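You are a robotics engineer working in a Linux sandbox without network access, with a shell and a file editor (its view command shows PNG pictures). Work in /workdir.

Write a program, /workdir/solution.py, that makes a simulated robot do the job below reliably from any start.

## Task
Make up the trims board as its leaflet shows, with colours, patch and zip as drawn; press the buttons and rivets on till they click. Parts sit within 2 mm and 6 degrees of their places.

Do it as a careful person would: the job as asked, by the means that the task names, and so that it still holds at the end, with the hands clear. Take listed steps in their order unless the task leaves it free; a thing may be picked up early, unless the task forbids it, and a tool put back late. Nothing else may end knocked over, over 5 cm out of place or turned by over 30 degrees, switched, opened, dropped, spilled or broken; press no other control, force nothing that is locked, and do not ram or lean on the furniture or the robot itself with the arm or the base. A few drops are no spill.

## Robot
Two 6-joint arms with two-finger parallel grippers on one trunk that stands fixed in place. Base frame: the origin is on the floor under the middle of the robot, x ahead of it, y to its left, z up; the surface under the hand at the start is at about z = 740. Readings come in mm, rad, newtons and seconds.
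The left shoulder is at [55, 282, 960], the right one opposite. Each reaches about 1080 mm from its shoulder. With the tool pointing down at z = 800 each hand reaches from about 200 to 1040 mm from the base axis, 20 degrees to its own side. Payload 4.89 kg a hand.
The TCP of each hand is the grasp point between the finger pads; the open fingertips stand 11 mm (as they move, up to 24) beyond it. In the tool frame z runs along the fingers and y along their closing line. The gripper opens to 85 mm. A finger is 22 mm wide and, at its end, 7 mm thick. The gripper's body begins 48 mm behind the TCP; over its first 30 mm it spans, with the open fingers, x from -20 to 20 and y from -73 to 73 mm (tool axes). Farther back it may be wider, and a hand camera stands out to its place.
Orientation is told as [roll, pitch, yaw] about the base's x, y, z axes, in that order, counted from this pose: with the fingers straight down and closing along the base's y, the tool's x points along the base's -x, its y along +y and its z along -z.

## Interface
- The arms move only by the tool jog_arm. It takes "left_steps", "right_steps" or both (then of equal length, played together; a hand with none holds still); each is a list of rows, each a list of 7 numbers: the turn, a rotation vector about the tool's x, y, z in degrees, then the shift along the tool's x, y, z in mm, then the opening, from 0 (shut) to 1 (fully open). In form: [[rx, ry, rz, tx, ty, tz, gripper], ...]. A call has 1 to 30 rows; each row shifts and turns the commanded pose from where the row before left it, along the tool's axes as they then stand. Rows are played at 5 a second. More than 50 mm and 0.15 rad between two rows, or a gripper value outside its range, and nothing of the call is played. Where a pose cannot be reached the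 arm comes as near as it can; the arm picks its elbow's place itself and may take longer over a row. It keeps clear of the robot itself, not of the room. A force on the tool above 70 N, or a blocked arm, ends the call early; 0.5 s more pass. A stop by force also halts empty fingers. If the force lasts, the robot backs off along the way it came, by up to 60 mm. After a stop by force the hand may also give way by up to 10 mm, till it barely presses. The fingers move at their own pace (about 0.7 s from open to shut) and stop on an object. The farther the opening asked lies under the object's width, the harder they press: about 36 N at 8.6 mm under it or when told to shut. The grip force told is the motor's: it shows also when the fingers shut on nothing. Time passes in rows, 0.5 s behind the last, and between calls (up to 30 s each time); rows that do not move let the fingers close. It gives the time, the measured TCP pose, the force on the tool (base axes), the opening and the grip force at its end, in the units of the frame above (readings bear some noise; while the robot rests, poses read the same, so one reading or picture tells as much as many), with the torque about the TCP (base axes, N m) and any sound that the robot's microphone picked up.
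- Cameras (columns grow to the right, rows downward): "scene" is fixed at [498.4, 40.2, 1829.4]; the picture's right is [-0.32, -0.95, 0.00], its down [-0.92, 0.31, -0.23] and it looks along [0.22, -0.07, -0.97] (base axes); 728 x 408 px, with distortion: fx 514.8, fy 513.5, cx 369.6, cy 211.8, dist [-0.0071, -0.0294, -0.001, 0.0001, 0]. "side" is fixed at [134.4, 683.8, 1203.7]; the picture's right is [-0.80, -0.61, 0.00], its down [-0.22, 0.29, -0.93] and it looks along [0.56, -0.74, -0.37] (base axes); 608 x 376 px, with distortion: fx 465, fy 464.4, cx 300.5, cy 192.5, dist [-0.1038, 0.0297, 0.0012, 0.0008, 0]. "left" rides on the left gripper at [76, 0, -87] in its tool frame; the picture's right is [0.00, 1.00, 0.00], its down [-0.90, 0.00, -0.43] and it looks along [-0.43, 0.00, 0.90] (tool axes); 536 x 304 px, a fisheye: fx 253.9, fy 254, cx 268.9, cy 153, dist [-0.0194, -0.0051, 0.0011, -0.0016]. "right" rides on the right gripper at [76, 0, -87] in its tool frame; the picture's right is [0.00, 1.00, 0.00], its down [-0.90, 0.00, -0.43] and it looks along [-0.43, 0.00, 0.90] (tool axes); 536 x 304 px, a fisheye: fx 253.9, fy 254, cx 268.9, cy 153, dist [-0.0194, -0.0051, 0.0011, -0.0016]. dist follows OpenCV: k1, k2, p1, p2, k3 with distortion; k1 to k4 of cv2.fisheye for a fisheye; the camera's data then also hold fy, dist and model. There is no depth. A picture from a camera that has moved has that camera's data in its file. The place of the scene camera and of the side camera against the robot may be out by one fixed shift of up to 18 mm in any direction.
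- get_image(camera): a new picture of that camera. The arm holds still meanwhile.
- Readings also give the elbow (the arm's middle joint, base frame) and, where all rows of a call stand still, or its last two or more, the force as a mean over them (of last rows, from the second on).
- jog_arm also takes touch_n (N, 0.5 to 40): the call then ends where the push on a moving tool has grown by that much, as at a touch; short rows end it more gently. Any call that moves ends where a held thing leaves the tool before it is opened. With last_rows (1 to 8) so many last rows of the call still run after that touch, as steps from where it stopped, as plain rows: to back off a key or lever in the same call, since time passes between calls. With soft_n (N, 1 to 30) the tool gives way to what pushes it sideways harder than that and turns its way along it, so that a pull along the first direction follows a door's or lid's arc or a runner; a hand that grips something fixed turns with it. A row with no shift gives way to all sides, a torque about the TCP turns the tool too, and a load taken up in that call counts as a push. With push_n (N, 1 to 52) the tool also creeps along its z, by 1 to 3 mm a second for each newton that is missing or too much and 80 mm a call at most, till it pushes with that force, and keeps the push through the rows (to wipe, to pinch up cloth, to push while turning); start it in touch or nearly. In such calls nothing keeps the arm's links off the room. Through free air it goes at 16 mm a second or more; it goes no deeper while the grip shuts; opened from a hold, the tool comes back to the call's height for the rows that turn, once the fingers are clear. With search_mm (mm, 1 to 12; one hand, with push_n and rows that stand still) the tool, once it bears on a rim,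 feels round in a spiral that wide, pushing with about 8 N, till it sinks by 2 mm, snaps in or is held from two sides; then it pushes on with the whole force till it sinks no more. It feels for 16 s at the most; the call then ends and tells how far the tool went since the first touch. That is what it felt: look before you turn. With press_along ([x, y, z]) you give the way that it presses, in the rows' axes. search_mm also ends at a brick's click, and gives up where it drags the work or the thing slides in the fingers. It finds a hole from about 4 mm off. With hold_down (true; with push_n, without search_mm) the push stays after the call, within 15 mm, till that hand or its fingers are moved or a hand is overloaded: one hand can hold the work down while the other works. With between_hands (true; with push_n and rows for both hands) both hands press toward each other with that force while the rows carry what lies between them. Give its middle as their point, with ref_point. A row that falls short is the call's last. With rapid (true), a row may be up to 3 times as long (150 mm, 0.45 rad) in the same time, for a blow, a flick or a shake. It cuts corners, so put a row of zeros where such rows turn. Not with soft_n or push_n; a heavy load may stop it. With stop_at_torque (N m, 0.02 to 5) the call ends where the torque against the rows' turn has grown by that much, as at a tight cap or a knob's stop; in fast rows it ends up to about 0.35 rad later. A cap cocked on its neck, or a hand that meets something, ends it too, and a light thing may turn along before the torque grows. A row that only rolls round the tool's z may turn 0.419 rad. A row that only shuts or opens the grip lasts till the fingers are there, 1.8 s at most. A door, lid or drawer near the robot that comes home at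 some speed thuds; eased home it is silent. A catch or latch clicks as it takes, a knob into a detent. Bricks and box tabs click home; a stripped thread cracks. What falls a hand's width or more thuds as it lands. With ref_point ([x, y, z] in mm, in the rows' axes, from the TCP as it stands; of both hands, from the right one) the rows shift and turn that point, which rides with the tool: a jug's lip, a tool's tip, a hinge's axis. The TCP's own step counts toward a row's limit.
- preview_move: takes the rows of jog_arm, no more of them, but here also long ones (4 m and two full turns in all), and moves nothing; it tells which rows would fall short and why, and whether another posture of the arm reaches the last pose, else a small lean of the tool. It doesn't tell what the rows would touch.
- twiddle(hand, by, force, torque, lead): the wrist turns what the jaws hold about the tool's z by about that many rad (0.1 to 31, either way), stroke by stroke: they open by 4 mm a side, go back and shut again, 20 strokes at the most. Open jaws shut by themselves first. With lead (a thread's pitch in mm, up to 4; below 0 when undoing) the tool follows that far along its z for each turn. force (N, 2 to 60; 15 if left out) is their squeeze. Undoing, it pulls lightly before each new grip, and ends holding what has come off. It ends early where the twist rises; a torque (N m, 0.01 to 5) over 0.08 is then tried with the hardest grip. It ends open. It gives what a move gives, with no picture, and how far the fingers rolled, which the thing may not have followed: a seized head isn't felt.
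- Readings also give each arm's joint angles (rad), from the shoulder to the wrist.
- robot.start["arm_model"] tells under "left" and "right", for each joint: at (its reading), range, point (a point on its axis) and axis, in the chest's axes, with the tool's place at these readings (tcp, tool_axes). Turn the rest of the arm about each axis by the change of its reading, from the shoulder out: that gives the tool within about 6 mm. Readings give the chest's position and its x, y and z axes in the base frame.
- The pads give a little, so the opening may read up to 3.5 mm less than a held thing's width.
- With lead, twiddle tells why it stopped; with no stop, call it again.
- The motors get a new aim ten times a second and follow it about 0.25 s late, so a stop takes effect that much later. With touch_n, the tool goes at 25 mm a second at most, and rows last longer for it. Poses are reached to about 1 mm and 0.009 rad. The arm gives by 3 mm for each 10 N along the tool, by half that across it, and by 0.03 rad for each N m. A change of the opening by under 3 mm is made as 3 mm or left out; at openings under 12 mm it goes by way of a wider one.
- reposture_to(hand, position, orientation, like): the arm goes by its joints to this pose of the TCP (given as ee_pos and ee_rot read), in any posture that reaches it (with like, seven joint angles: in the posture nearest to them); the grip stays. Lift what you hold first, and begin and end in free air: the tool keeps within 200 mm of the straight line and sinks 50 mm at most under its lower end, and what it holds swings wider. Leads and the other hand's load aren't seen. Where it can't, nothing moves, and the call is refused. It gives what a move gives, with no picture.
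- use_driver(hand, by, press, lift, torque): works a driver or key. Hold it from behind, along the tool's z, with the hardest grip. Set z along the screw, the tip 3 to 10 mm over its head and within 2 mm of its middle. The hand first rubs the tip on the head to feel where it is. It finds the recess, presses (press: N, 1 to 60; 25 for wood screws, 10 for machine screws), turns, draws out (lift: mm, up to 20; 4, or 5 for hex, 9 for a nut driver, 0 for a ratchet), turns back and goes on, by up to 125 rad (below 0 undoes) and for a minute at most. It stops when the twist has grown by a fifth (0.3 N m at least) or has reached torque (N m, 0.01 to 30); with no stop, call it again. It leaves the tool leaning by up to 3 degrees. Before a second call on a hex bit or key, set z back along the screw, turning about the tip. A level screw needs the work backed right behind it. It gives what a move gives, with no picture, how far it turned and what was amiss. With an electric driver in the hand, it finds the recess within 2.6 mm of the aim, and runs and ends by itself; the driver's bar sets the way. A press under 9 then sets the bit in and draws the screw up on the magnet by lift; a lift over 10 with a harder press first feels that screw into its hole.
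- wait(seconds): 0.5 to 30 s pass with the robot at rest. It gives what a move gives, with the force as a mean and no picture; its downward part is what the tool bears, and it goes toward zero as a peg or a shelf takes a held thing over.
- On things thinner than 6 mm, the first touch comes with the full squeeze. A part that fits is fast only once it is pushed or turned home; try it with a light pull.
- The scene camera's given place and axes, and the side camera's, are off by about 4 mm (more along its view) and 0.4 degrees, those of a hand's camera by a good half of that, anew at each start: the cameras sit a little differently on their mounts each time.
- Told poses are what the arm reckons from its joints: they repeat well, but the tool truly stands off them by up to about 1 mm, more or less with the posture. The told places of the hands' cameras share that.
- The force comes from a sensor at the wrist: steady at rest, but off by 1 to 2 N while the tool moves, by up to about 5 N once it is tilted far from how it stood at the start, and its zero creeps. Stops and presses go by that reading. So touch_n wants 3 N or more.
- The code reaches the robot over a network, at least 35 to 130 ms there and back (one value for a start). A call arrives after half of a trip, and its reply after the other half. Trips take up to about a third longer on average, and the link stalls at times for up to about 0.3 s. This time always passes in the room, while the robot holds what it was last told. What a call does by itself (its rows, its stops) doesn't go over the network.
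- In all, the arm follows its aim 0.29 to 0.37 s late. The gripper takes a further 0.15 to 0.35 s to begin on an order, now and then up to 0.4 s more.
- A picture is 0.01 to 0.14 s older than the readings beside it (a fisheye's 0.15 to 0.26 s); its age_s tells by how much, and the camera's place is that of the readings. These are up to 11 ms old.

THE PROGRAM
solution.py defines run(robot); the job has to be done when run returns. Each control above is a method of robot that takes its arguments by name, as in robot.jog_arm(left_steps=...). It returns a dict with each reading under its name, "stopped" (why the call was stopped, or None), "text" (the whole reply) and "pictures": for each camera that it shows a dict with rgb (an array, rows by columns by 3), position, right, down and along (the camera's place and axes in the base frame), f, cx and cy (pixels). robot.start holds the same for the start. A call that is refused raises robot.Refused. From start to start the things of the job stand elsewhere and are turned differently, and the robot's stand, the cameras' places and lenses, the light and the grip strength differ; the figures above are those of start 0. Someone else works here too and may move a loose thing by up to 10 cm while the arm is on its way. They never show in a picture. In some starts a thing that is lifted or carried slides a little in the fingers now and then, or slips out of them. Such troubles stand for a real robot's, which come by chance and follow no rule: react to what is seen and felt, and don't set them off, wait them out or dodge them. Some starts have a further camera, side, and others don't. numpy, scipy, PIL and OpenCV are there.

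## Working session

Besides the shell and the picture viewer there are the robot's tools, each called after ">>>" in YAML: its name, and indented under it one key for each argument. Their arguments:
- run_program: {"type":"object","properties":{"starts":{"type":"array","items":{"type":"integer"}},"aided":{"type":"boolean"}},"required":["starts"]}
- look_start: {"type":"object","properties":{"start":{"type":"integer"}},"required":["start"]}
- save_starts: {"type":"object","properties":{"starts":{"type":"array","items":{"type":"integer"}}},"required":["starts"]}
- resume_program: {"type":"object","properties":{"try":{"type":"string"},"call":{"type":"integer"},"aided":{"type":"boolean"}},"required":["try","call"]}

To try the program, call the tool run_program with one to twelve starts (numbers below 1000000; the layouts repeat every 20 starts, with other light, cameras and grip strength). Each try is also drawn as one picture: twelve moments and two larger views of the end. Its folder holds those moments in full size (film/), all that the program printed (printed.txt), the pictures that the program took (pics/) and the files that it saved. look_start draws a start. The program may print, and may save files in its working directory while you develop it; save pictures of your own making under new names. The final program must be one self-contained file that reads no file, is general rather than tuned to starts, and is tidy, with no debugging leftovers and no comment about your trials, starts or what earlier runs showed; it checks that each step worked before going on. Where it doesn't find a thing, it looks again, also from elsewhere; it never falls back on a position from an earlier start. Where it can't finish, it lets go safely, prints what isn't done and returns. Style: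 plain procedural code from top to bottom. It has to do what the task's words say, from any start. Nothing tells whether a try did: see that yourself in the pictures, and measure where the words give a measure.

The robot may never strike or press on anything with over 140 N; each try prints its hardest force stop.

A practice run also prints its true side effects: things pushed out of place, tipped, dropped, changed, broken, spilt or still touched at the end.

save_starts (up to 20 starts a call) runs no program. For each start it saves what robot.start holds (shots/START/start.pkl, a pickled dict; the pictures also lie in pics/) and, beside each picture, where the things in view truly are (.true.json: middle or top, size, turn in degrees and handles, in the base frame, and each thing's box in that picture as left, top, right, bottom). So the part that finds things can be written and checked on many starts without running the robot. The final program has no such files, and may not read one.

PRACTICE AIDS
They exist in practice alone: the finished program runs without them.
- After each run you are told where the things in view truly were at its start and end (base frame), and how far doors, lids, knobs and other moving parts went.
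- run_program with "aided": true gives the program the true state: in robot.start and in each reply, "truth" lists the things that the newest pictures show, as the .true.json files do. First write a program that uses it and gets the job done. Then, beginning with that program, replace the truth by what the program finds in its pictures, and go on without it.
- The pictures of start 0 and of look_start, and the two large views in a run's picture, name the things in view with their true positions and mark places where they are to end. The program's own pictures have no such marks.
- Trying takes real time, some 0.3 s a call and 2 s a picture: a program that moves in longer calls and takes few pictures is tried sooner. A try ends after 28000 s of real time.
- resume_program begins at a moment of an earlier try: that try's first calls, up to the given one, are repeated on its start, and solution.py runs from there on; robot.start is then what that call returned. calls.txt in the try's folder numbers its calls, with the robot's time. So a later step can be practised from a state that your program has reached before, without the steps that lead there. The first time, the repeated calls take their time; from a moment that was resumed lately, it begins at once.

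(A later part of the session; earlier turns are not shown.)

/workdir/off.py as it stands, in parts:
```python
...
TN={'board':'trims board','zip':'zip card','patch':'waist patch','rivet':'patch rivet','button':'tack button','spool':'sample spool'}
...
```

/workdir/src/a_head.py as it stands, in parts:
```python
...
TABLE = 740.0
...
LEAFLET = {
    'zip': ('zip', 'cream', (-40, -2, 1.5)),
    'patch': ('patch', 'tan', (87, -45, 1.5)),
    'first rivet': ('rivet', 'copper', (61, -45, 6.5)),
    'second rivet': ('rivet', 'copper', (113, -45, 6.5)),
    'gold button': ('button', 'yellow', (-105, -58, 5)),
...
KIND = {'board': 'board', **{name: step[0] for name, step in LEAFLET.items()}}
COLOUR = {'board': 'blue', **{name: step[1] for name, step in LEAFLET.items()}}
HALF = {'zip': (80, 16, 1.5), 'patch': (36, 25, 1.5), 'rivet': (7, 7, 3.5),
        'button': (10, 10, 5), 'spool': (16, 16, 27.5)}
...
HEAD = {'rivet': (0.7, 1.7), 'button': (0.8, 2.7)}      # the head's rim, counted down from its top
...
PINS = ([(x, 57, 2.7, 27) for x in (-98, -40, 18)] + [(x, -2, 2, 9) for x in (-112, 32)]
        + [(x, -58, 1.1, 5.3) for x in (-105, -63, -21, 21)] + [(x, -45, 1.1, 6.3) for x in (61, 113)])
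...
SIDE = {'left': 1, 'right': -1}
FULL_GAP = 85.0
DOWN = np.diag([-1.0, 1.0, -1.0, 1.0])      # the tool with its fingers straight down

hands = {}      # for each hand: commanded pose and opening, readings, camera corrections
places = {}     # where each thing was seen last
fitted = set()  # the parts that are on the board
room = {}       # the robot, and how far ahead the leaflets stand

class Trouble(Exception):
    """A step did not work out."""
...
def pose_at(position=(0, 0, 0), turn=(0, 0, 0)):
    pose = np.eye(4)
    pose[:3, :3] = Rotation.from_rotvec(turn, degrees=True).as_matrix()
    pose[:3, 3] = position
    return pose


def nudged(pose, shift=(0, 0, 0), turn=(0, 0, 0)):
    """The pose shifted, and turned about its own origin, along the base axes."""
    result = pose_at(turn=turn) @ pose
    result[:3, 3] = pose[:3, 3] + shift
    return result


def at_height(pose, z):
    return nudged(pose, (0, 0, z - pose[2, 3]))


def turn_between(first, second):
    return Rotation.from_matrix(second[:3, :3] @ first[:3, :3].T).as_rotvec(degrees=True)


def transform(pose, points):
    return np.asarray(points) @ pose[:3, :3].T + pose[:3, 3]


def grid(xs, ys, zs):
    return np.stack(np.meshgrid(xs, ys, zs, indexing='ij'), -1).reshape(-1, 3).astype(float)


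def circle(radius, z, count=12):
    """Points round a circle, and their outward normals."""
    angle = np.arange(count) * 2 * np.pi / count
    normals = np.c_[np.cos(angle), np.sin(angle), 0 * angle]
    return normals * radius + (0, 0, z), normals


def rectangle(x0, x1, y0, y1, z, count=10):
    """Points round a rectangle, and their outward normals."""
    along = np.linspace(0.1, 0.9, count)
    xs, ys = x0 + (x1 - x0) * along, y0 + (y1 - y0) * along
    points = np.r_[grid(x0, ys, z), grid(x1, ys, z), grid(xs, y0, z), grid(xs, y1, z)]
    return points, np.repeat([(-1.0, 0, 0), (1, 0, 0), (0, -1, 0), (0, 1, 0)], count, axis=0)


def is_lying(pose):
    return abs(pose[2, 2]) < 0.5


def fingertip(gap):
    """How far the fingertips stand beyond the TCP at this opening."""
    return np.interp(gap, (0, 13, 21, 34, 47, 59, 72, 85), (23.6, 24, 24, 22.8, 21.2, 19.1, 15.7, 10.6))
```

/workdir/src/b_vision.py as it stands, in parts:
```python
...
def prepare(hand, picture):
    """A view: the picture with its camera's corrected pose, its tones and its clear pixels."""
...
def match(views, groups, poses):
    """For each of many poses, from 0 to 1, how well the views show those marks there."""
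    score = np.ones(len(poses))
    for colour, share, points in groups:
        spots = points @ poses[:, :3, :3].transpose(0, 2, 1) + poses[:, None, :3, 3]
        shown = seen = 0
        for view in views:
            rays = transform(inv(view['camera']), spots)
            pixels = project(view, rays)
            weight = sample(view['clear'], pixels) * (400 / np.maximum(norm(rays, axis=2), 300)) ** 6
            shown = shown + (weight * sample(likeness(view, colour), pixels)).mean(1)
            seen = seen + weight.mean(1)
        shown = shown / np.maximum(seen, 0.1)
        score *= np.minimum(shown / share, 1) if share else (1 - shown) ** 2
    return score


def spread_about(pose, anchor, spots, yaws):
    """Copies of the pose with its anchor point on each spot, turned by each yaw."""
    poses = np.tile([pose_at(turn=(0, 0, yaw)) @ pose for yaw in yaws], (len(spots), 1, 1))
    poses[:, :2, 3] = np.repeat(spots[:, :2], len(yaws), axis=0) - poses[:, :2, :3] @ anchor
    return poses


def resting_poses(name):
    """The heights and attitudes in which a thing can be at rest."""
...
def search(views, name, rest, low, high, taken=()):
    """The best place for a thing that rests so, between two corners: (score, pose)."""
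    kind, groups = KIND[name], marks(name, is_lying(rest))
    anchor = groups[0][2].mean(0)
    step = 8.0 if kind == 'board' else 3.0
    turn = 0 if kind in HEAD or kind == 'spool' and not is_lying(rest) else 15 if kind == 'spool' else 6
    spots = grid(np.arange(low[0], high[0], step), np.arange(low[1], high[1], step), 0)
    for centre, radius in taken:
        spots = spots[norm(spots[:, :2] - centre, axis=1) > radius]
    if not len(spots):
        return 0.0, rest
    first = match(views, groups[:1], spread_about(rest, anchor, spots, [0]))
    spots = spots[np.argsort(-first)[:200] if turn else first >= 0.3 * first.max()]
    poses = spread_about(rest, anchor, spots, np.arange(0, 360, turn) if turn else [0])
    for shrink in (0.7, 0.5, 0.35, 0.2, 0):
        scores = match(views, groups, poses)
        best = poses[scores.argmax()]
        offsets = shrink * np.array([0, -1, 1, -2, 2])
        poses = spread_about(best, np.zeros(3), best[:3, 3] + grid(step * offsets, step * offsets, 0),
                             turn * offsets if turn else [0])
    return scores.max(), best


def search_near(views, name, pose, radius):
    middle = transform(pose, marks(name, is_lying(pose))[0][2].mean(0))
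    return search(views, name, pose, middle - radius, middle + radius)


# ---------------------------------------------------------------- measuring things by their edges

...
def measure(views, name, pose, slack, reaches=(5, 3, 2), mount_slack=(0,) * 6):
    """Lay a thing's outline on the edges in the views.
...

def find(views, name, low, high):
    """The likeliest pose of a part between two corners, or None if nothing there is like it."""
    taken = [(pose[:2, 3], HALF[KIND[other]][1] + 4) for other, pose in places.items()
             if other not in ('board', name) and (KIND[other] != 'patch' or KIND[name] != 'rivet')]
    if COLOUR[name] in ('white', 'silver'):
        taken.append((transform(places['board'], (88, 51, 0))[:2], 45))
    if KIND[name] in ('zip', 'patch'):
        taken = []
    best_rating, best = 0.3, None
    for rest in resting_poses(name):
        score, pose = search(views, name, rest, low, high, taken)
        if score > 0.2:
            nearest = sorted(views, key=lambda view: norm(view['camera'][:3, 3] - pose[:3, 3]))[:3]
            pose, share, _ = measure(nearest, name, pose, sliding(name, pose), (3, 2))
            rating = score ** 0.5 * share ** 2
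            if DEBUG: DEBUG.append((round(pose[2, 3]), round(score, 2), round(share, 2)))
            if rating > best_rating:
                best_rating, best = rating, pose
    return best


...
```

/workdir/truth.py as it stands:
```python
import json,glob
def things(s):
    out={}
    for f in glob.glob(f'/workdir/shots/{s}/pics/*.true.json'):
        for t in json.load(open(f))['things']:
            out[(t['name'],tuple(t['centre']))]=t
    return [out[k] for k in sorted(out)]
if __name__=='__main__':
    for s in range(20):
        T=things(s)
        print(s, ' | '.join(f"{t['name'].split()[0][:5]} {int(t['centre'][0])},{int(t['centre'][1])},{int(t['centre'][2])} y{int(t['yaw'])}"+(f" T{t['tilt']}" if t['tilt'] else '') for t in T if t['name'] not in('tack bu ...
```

View /workdir/v/a.png

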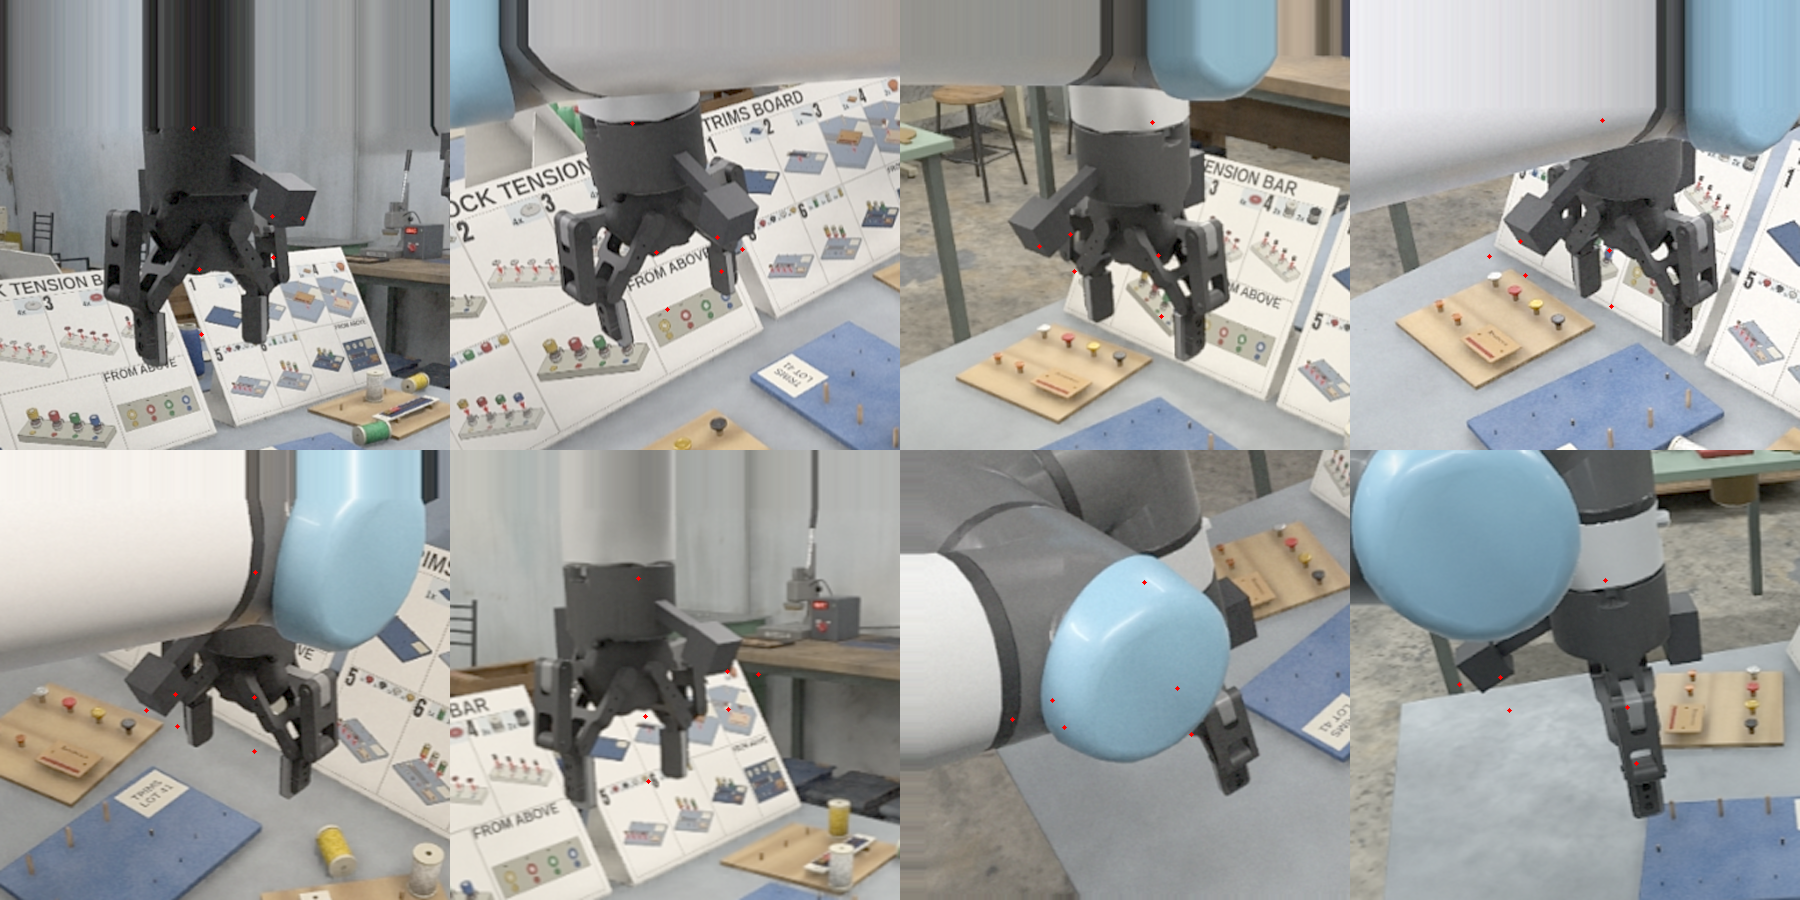

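```bash
cd /workdir && python3 - <<'E'
s=open('src/b_vision.py').read()
s=s.replace("(400 / np.maximum(norm(rays, axis=2), 300)) ** 6","np.clip((600 - norm(rays, axis=2)) / 150, 0.05, 1)")
s=s.replace("""    first = match(views, groups[:1], spread_about(rest, anchor, spots, [0]))
    spots = spots[np.argsort(-first)[:200] if turn else first >= 0.3 * first.max()]
""","""    colour, share, points = groups[0]
    for probe in (points[:1], points):
        first = match(views, [(colour, share, probe)], spread_about(rest, anchor, spots, [0]))
        spots = spots[np.argsort(-first)[:1 + np.sum(first > 0.3 * first.max())]]
    spots = spots[:300] if turn else spots
""")
s=s[:s.index("def find(views")]+'''def level_slack(name, pose, shift=3, rise=0):
    """The slack of a thing that rests on something level."""
    return shift, shift, rise, 0, 0, 8 if KIND[name] in ('board', 'zip', 'patch') or is_lying(pose) else 0


def settle(views, name, pose):
    """Measure a resting thing, and tell from that what it rests on: (pose, share)."""
    views = sorted(views, key=lambda view: norm(view['camera'][:3, 3] - pose[:3, 3]))[:3]
    pose = measure(views, name, pose, level_slack(name, pose, 5, 6), (6, 4, 3))[0]
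    heights = [rest[2, 3] for rest in resting_poses(name) if is_lying(rest) == is_lying(pose)]
    height = min(heights, key=lambda z: abs(z - pose[2, 3]) - 2 * (z == heights[0]))
    return measure(views, name, at_height(pose, height), level_slack(name, pose), (4, 2))[:2]


def find(views, name, low, high):
    """The likeliest pose of a thing between two corners, or None if nothing there is like it."""
    taken = [(pose[:2, 3], HALF[KIND[other]][1] + 4) for other, pose in places.items()
             if other not in ('board', name) and KIND[name] in ('rivet', 'button', 'spool') and other != 'patch']
    if COLOUR[name] in ('white', 'silver'):
        taken.append((transform(places['board'], (88, 51, 0))[:2], 45))
    best_rating, best = 0.4, None
    for rest in resting_poses(name):
        score, pose = search(views, name, rest, low, high, taken)
        if score > 0.25:
            pose, share = settle(views, name, pose)
            rating = min(score, 0.7) ** 0.5 * share
            if rating > best_rating:
                best_rating, best = rating, pose
        if best_rating > 0.7:
            break
    return best


'''
a=s.index("def search_near");b=s.index("# ---------------------------------------------------------------- measuring")
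s=s[:a]+s[b:]
open('src/b_vision.py','w').write(s)
s=open('src/a_head.py').read()
s=s.replace("""FULL_GAP = 85.0
""","""FULL_GAP = 85.0
CLEAR = TABLE + 85      # hand and load travel above this, over everything on the table
""")
s=s.replace("# the robot, and how far ahead the leaflets stand","# the robot, and the area of the table to search")
open('src/a_head.py','w').write(s)
E
cat > src/c_motion.py <<'E'
# ---------------------------------------------------------------- moving the arms

def note_readings(reply):
    for hand, state in hands.items():
        turn = Rotation.from_euler('xyz', reply[hand + '_ee_rot']).as_rotvec(degrees=True)
        state['pose'] = pose_at(reply[hand + '_ee_pos'], turn) @ DOWN
        state['gap'] = reply[hand + '_finger_gap']
        state['force'] = np.array(reply[hand + '_wrist_force'], float)


def arm_posture(hand, pose):
    """The arm's heading for a pose of the tool, and how much of its reach is left there."""
    wrist = pose[:3, 3] - 242 * pose[:3, 2] - hands[hand]['shoulder']
    radius = max(norm(wrist[:2]), 135)
    heading = np.arctan2(wrist[1], wrist[0]) + SIDE[hand] * np.arcsin(134 / radius)
    lean = np.arctan2(pose[:2, 2] @ (np.cos(heading), np.sin(heading)), -pose[2, 2])
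    span = np.hypot(np.sqrt(radius ** 2 - 134 ** 2) - 100 * np.cos(lean), wrist[2] - 100 * np.sin(lean))
    return np.degrees(heading), 806 - span


def attitude(hand, pose):
    """The tool's tilt about x and y and its yaw, the last as the wrist can turn to it."""
    axis = np.cross((0, 0, -1), pose[:3, 2])
    tilt = axis / (norm(axis) + 1e-12) * np.degrees(np.arctan2(norm(axis), -pose[2, 2]))
    level = pose_at(turn=-tilt) @ pose @ DOWN
    heading = arm_posture(hand, pose)[0]
    yaw = (np.degrees(np.arctan2(level[1, 0], level[0, 0])) - heading + 180) % 360 - 180 + heading
    return np.array([tilt[0], tilt[1], yaw])


def tool_pose(position, yaw=0, tilt=(0, 0)):
    return pose_at(position, (*tilt, 0)) @ pose_at(turn=(0, 0, yaw)) @ DOWN


def within_reach(hand, pose):
    """The pose, drawn toward the shoulder as far as the arm needs."""
    while arm_posture(hand, pose)[1] < 0:
        inward = (hands[hand]['shoulder'] - pose[:3, 3]) * (1, 1, 0)
        pose = nudged(pose, 2 * inward / norm(inward))
    return pose


def play(hand, rows, **options):
    reply = room['robot'].jog_arm(**{hand + '_steps': np.array(rows, float).tolist()}, **options)
    note_readings(reply)
    hands[hand]['heard'] += [line for line in reply['text'].splitlines() if line.startswith('heard')]
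    return reply


def move(hand, goal, gap=None, step=40, rest=0, touch=None):
    """Go straight to the goal by rows of step mm, then rest. Tells whether a touch ended it."""
    state = hands[hand]
    start = state['aim']
    state['opening'] = state['opening'] if gap is None else gap / FULL_GAP
    ends = [np.r_[pose[:3, 3], attitude(hand, pose)] for pose in (start, goal)]
    way = ends[1] - ends[0]
    count = int(max(norm(way[:3]) / step, (norm(way[3:5]) + abs(way[5])) / 8)) + 1
    path = [start] + [tool_pose(at[:3], at[5], at[3:5]) for at in np.linspace(*ends, count + 1)[1:]] + [goal] * rest
    steps = [inv(before) @ after for before, after in zip(path, path[1:])]
    rows = [[*turn_between(np.eye(4), each), *each[:3, 3], state['opening']] for each in steps]
    for first in range(0, len(rows), 30):
        reply = play(hand, rows[first:first + 30], **({'touch_n': touch} if touch else {}))
        if reply['stopped'] and touch:
            state['aim'] = nudged(goal, state['pose'][:3, 3] - goal[:3, 3])
            return True
        if reply['stopped'] or 'out of reach' in reply['text']:
            state['aim'] = state['pose']
            raise Trouble(f"the {hand} arm did not get there: {reply['stopped'] or 'out of reach'}")
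    state['aim'] = goal
    return False


def hover(hand, goal, gap=None, step=40):
    """Go to a pose in free air, come to rest, and square the aim and the force with the readings."""
    move(hand, goal, gap, step, rest=3)
    state = hands[hand]
    shift, turn = state['pose'][:3, 3] - goal[:3, 3], turn_between(goal, state['pose'])
    share = 0.5 if norm(shift) < 1.5 and norm(turn) < 1 else 1.0
    state['aim'] = nudged(goal, share * shift, share * turn)
    state['zero'] = state['force']


def push(hand):
    """The force on the tool since it last hovered."""
    return hands[hand]['force'] - hands[hand]['zero']


def set_gap(hand, gap):
    move(hand, hands[hand]['aim'], gap, rest=1)


def hand_boxes(gap):
    """The hand as boxes in the tool frame, (low, high), for its +y half."""
    pad, tip = gap / 2, fingertip(gap)
    return np.array([((-11, pad, tip - 18), (11, pad + 9, tip)),
                     ((-11, pad, tip - 40), (11, pad + 14, tip - 18)),
                     ((-20, pad, -48), (20, pad + 15, tip - 39)),
                     ((-14, pad, -48), (14, pad + 32, tip - 42)),
                     ((-20, 0, -78), (20, 73, -48)),
                     ((-56, 0, -125), (100, 18, -82)),
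                     ((-42, 0, -300), (42, 42, -78))])


def hand_corners(pose, gap):
    corners = np.concatenate([grid(*box.T) for box in hand_boxes(gap)])
    return transform(pose, np.r_[corners, corners * (1, -1, 1)])


def raised(hand, pose):
    """The pose lifted until the hand and its load are clear of everything on the table."""
    points = hand_corners(pose, 20)
    if hands[hand]['load']:
        name, hold = hands[hand]['load']
        points = np.r_[points, transform(pose @ hold, grid(*np.outer(HALF[KIND[name]], (-1, 1))))]
    return within_reach(hand, nudged(pose, (0, 0, max(0, CLEAR - points[:, 2].min()))))


def travel(hand, goal, gap=None):
    """Go up, across and down to the goal, with the other arm out of the way, and hover there."""
    for other in SIDE:
        if other != hand:
            park(other)
    hands[hand]['parked'] = False
    goal = within_reach(hand, goal)
    for waypoint, opening in ((raised(hand, hands[hand]['aim']), None), (raised(hand, goal), gap)):
        if not np.allclose(waypoint, hands[hand]['aim']) and not np.allclose(waypoint, goal):
            move(hand, waypoint, opening)
    hover(hand, goal, gap)


def park(hand):
    if not hands[hand]['parked']:
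        move(hand, raised(hand, hands[hand]['aim']))
        move(hand, tool_pose((470, 480 * SIDE[hand], TABLE + 280)))
        hands[hand]['parked'] = True


def look(hand):
    return prepare(hand, room['robot'].get_image(camera=hand)['pictures'][hand])


# ---------------------------------------------------------------- choosing grasps

def destination(name):
    return places['board'] @ pose_at(LEAFLET[name][2])


def obstacles(but):
    """Points on the board, its pegs and all parts but one."""
    points = [transform(places['board'], grid(x, y, np.arange(height, 0, -6))) for x, y, _, height in PINS[:3]]
    for name, pose in places.items():
        if name not in (but, 'board'):
            x, y, z = HALF[KIND[name]]
            rings = [circle(x, level, 16) if x == y else rectangle(-x, x, -y, y, level, 12)
                     for level in np.linspace(z, -z, 2 + int(z / 5))]
            points += [transform(pose, ring[0]) for ring in rings]
    return np.concatenate(points)


def awkwardness(hand, tool, gap, points, wanted=9):
    """The cost of having the tool there; infinite if the arm can't, or something is in the way."""
    heading, spare = arm_posture(hand, nudged(tool, (0, 0, 40)))
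    if spare < 0:
        return np.inf
    yaw = attitude(hand, tool)[2]
    corners = hand_corners(tool, gap)
    on_board = transform(inv(places['board']), corners)
    if (abs(yaw - heading) > 163 or (corners[:, 0] - 0.45 * (corners[:, 2] - TABLE)).max() > room['area'][1, 0] - 6
            or ((abs(on_board[:, :2]) < (133, 93)).all(1) & (on_board[:, 2] < 0)).any()):
        return np.inf
    local = transform(inv(tool), points)
    local[:, 1] = abs(local[:, 1])
    boxes = hand_boxes(gap)
    clearance = norm(local[:, None] - np.clip(local[:, None], boxes[:, 0], boxes[:, 1]), axis=2).min()
    return np.inf if clearance < 2 else max(0, wanted - clearance) + abs(yaw) / 90


def holds(name, pose):
    """The ways to hold a part, each as (cost, the part's pose in the tool frame)."""
    kind = KIND[name]
    tip = fingertip(2 * HALF[kind][1])
    if is_lying(pose):
        options = [(abs(lean + 25) / 5 + (7 - depth) / 2, lean, depth, (12, 0, 0))
                   for lean in (-25, -18) for depth in (7, 4, 1)]
    else:
        height, depth = {'rivet': (2, 3), 'button': (3, 3.5), 'spool': (20, 14)}.get(kind, (0, 3))
        options = [(abs(along) / 12 + max(lean / 6, -lean / 4), lean, depth, (along, 0, -height))
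                   for lean in (0, 8, 16, 24, 32, -8, -16, -24, -32)
                   for along in ((0, 16, -16, 31, -31) if kind == 'zip' else (0,))]
    laid = pose_at(turn=(0, -90 * is_lying(pose), 0))
    return sorted(((cost, pose_at((-8 * np.sin(np.radians(lean)), 0, tip - depth), (0, -lean, 0))
                    @ DOWN @ pose_at(middle) @ laid) for cost, lean, depth, middle in options),
                  key=lambda option: option[0])


def open_gap(name):
    return 2 * HALF[KIND[name]][1] + (12 if KIND[name] in HEAD else 9)


def best_spin(hand, name, pose, hold, spins, points, watch=None):
    """The handiest way to have a held part at a pose, turned about the vertical: (cost, spin)."""
    costs = []
    for spin in spins:
        tool = nudged(pose, turn=(0, 0, spin)) @ inv(hold)
        aside = 0 if watch is None else norm(transform(tool, (60, 0, -30))[:2] - watch[:2, 3]) / 30
        costs.append(awkwardness(hand, tool, open_gap(name), points) + aside)
    return min(zip(costs, spins))


def plan_placing(hand, name, hold, flip, points):
    spins = (flip,) if KIND[name] in ('zip', 'patch') else range(0, 360, 10)
    return best_spin(hand, name, nudged(destination(name), (0, 0, 5)), hold, spins, points, places['board'])


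def plan(name):
    """The hand, the hold and the turn about the vertical with which to fetch a part."""
    pose, points = places[name], obstacles(name)
    oblong = KIND[name] in ('zip', 'patch')
    if is_lying(pose):
        pose = pose_at(pose[:3, 3], (0, 0, np.degrees(np.arctan2(pose[1, 2], pose[0, 2])))) @ pose_at(turn=(0, -90, 0))
    best = (np.inf,)
    for hand in sorted(SIDE, key=lambda hand: -SIDE[hand] * pose[1, 3]):
        stretch = norm(pose[:3, 3] - hands[hand]['shoulder']) / 40
        for (cost, hold), flip in itertools.product(holds(name, pose), (0, 180) if oblong else (0,)):
            total = cost + stretch
            if total < best[0]:
                spins = (flip,) if oblong else (0, 180) if is_lying(pose) else range(0, 360, 10)
                picking, spin = best_spin(hand, name, pose, hold, spins, points)
                total += picking
                if total < best[0] and not is_lying(pose):
                    total += plan_placing(hand, name, hold, flip, points)[0]
                if total < best[0]:
                    best = total, hand, hold, flip, nudged(pose, turn=(0, 0, spin)) @ inv(hold)
    if best[0] == np.inf:
        raise Trouble(f'no hand can take the {name} where it is')
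    return best[1:]


E
cat > t6.py <<'E'
from off import *
np.set_printoptions(precision=1,suppress=True)
FOOT=[908,1008,858,958,958,1008,958,958,958,908,808,858,958,808,858,900,858,1008,858,858]
for h in SIDE: hands[h]=dict(shoulder=np.array([60,420*SIDE[h],960.]),load=None)
def layout(n):
    T=things(n);g=lambda k:[t for t in T if t['name']==TN[k]];places.clear()
    t=g('board')[0];places['board']=pose_at((*t['centre'][:2],754),(0,0,t['yaw']));room['area']=np.array([[0,0],[FOOT[n],0]])
    for name,t in list(zip(('silver button','red button','gold button','black button'),sorted(g('button'),key=lambda t:-t['centre'][1])))+list(zip(('first rivet','second rivet'),g('rivet')))+[('patch',g('patch')[0]),('zip',g('zip')[0])]+list(zip(('yellow spool','white spool','green spool'),g('spool'))):
        k=KIND[name];P=pose_at((*t['centre'][:2],t['foot_top_z'][0]+HALF[k][2]),(0,0,t['yaw']))
        if t['tilt']:P=pose_at((*t['centre'][:2],755.3),(0,0,t['yaw']+90))@pose_at(turn=(0,90,0))
        places[name]=P
if __name__=='__main__':
  for n in range(20):
    layout(n);o=f'{n:2d}';t0=time.time()
    for name in LEAFLET:
        try:
            h,hold,flip,tool=plan(name);a=attitude(h,tool);o+=f" |{name[:2]} {h[0]} {a[2]:.0f}"
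            if norm(a[:2])>1:o+=f" L{np.degrees(np.arcsin(tool[2,0])):.0f}"
            if name=='zip':o+=f" o{hold[0,3]:.0f}"
            if is_lying(places[name]):o+=f" lying low {hand_corners(tool,31)[:,2].min():.0f}"
            else:
                c,sp=plan_placing(h,name,hold,flip,obstacles(name));o+=f">{attitude(h,nudged(destination(name),turn=(0,0,sp))@inv(hold))[2]:.0f}"
        except Trouble as e:o+=f' |{name} FAIL'
        places[name]=destination(name)
    print(o,'%.1fs'%(time.time()-t0))
E
python3 t6.py
```

```text
 0 |zi r 94 o0>-88 |pa l -106>92 |fi l 4>52 |se l 4>62 |go l 4>-48 |si l 4>-48 |bl l 4>-48 |re l 4>52 |ye r -0 L-25 lying low 746 |wh r -2>-138 |gr r -1>142 1.7s
 1 |zi r 92 o16>-28 |pa l 89>-28 |fi l -1>112 |se l -1>122 |go l -1 L-32>-8 |si l -1 L-24>2 |bl l -1 L-8>2 |re l -1>12 |ye r -4>-48 |wh r -1>-78 |gr r 1>-148 1.5s
 2 |zi r -82 L8 o30>-14 |pa l -107>-14 |fi l 3>-44 |se l 3>-24 |go l 3>-154 |si l 3>-154 |bl l 3>-154 |re l 3>-44 |ye r -3>126 |wh r 0>116 |gr r -1>36 1.4s
 3 |zi r -128 o0>3 |pa l -79>3 |fi l 1>-27 |se l 1 L-8>3 |go l 1>-137 |si l 1>-137 |bl l 1>-137 |re l 1>-27 |ye r 2>143 |wh r -124 L-25 lying low 746 |gr r 3>53 1.3s
 4 |zi r -106 o0>11 |pa l -86>11 |fi l 4>-19 |se l 4 L-8>1 |go l 4>-129 |si l 4>-129 |bl l 4>-129 |re l 4>-19 |ye r -2>151 |wh r 3>141 |gr r -0>61 1.4s
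 5 |zi r 87 o0>29 |pa l -92>-151 |fi l -2>-181 |se l -2>-161 |go l -2>49 |si l -2>69 |bl l -2>69 |re l -2>69 |ye r -1>-1 |wh r -3>-21 |gr r -3>-101 1.2s
 6 |zi r 111 L8 o15>187 |pa l -82>7 |fi l -2>-23 |se l -2>-3 |go l -2>-133 |si l -2>-133 |bl l -2>-133 |re l -2>-23 |ye r 5>147 |wh r 5>137 |gr r 4>57 1.3s
 7 |zi r 90 o0>167 |pa l -94>-13 |fi l -4>-43 |se l -4 L-8>-13 |go l -4>-153 |si l -4>-153 |bl l -4>-153 |re l -4>-43 |ye r 76 L-25 lying low 746 |wh r 94 L-25 lying low 746 |gr r 4>37 1.2s
 8 |zi r 97 o-31>-9 |pa l -83>-189 |fi l -3>131 |se l -3>131 |go l -3>11 |si l -3>31 |bl l -3>31 |re l -3>31 |ye r 1>-29 |wh r 4>-59 |gr r -2>-139 1.3s
 9 |zi r 87 o0>85 |pa l -80>-95 |fi l 0>-125 |se l -0>-105 |go l -0>105 |si l -0>125 |bl l 0>125 |re l 0>-125 |ye r -2 L-25 lying low 746 |wh r -3>35 |gr r -3>-45 1.3s
10 |zi r 84 o0>178 |pa l -91>-2 |fi l -1>-32 |se l -1>-12 |go l -1>-142 |si l -1>-142 |bl l -1>-142 |re l -1>-32 |ye r 5 L-25 lying low 746 |wh r 83 L-25 lying low 746 |gr r -1>48 1.0s
11 |zi r 93 o0>68 |pa l -89>-112 |fi l 1>-142 |se l 1>-122 |go l 1>88 |si l 1>108 |bl l 1>108 |re l 1>-142 |ye r 0 L-25 lying low 746 |wh r -4 L-25 lying low 746 |gr r -2>-62 1.4s
12 |zi r 96 L16 o28>-93 |pa l -101>87 |fi l -1>47 |se l -1>57 |go l -1 L-16>-53 |si l -1 L-16>-53 |bl l -1 L-8>-53 |re l -1>47 |ye r 3>-113 |wh r -4>-143 |green spool FAIL 1.7s
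13 |zi r 92 o0>157 |pa l -84>-23 |fi l -4>-53 |se l -4>-33 |go l -4>-163 |si l -4>-163 |bl l -4>-163 |re l -4>-53 |ye r 5>117 |wh r -87 L-25 lying low 746 |gr r 4>27 1.4s
14 |zi r 90 o0>2 |pa l -98>-178 |fi l 2>132 |se l 2>132 |go l 2>22 |si l 2>42 |bl l 2>42 |re l 2>42 |ye r -88 L-25 lying low 746 |wh r -81 L-25 lying low 746 |gr r -5>-128 1.5s
15 |zi r 90 o0>-10 |pa l 86>-10 |fi l -4>130 |se l -4>130 |go l -4>10 |si l -4>30 |bl l -4>30 |re l -4>30 |ye r 5 L-25 lying low 746 |wh r 98 L-25 lying low 746 |gr r 5>-140 1.3s
16 |zi r 95 o-31>73 |pa l -87>-107 |fi l 3>-137 |se l 3>-117 |go l 3>93 |si l 3>113 |bl l 3>113 |re l 3>-137 |ye r 5 L-25 lying low 746 |wh r -0>23 |gr r -2>-57 1.6s
17 |zi r 81 o0>14 |pa l -100>-166 |fi l 0>144 |se l -0>-176 |go l -0>34 |si l 0>54 |bl l -0>54 |re l -0>54 |ye r 75 L-25 lying low 746 |wh r 1>-36 |gr r 86 L-25 lying low 746 1.1s
18 |zi r 93 o0>81 |pa l -97>-99 |fi l 3>-129 |se l 3>-109 |go l 3>101 |si l 3>121 |bl l 3>121 |re l 3>-129 |ye r 6 L-25 lying low 746 |wh r -4>31 |gr r -85 L-25 lying low 746 1.3s
19 |zi r 87 o0>-93 |pa l -71>87 |fi l -1>47 |se l -1>57 |go l -1>-53 |si l -1>-53 |bl l -1>-53 |re l -1>47 |ye r -5 L-25 lying low 746 |wh r 4 L-25 lying low 746 |gr r -3>137 1.1s
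```

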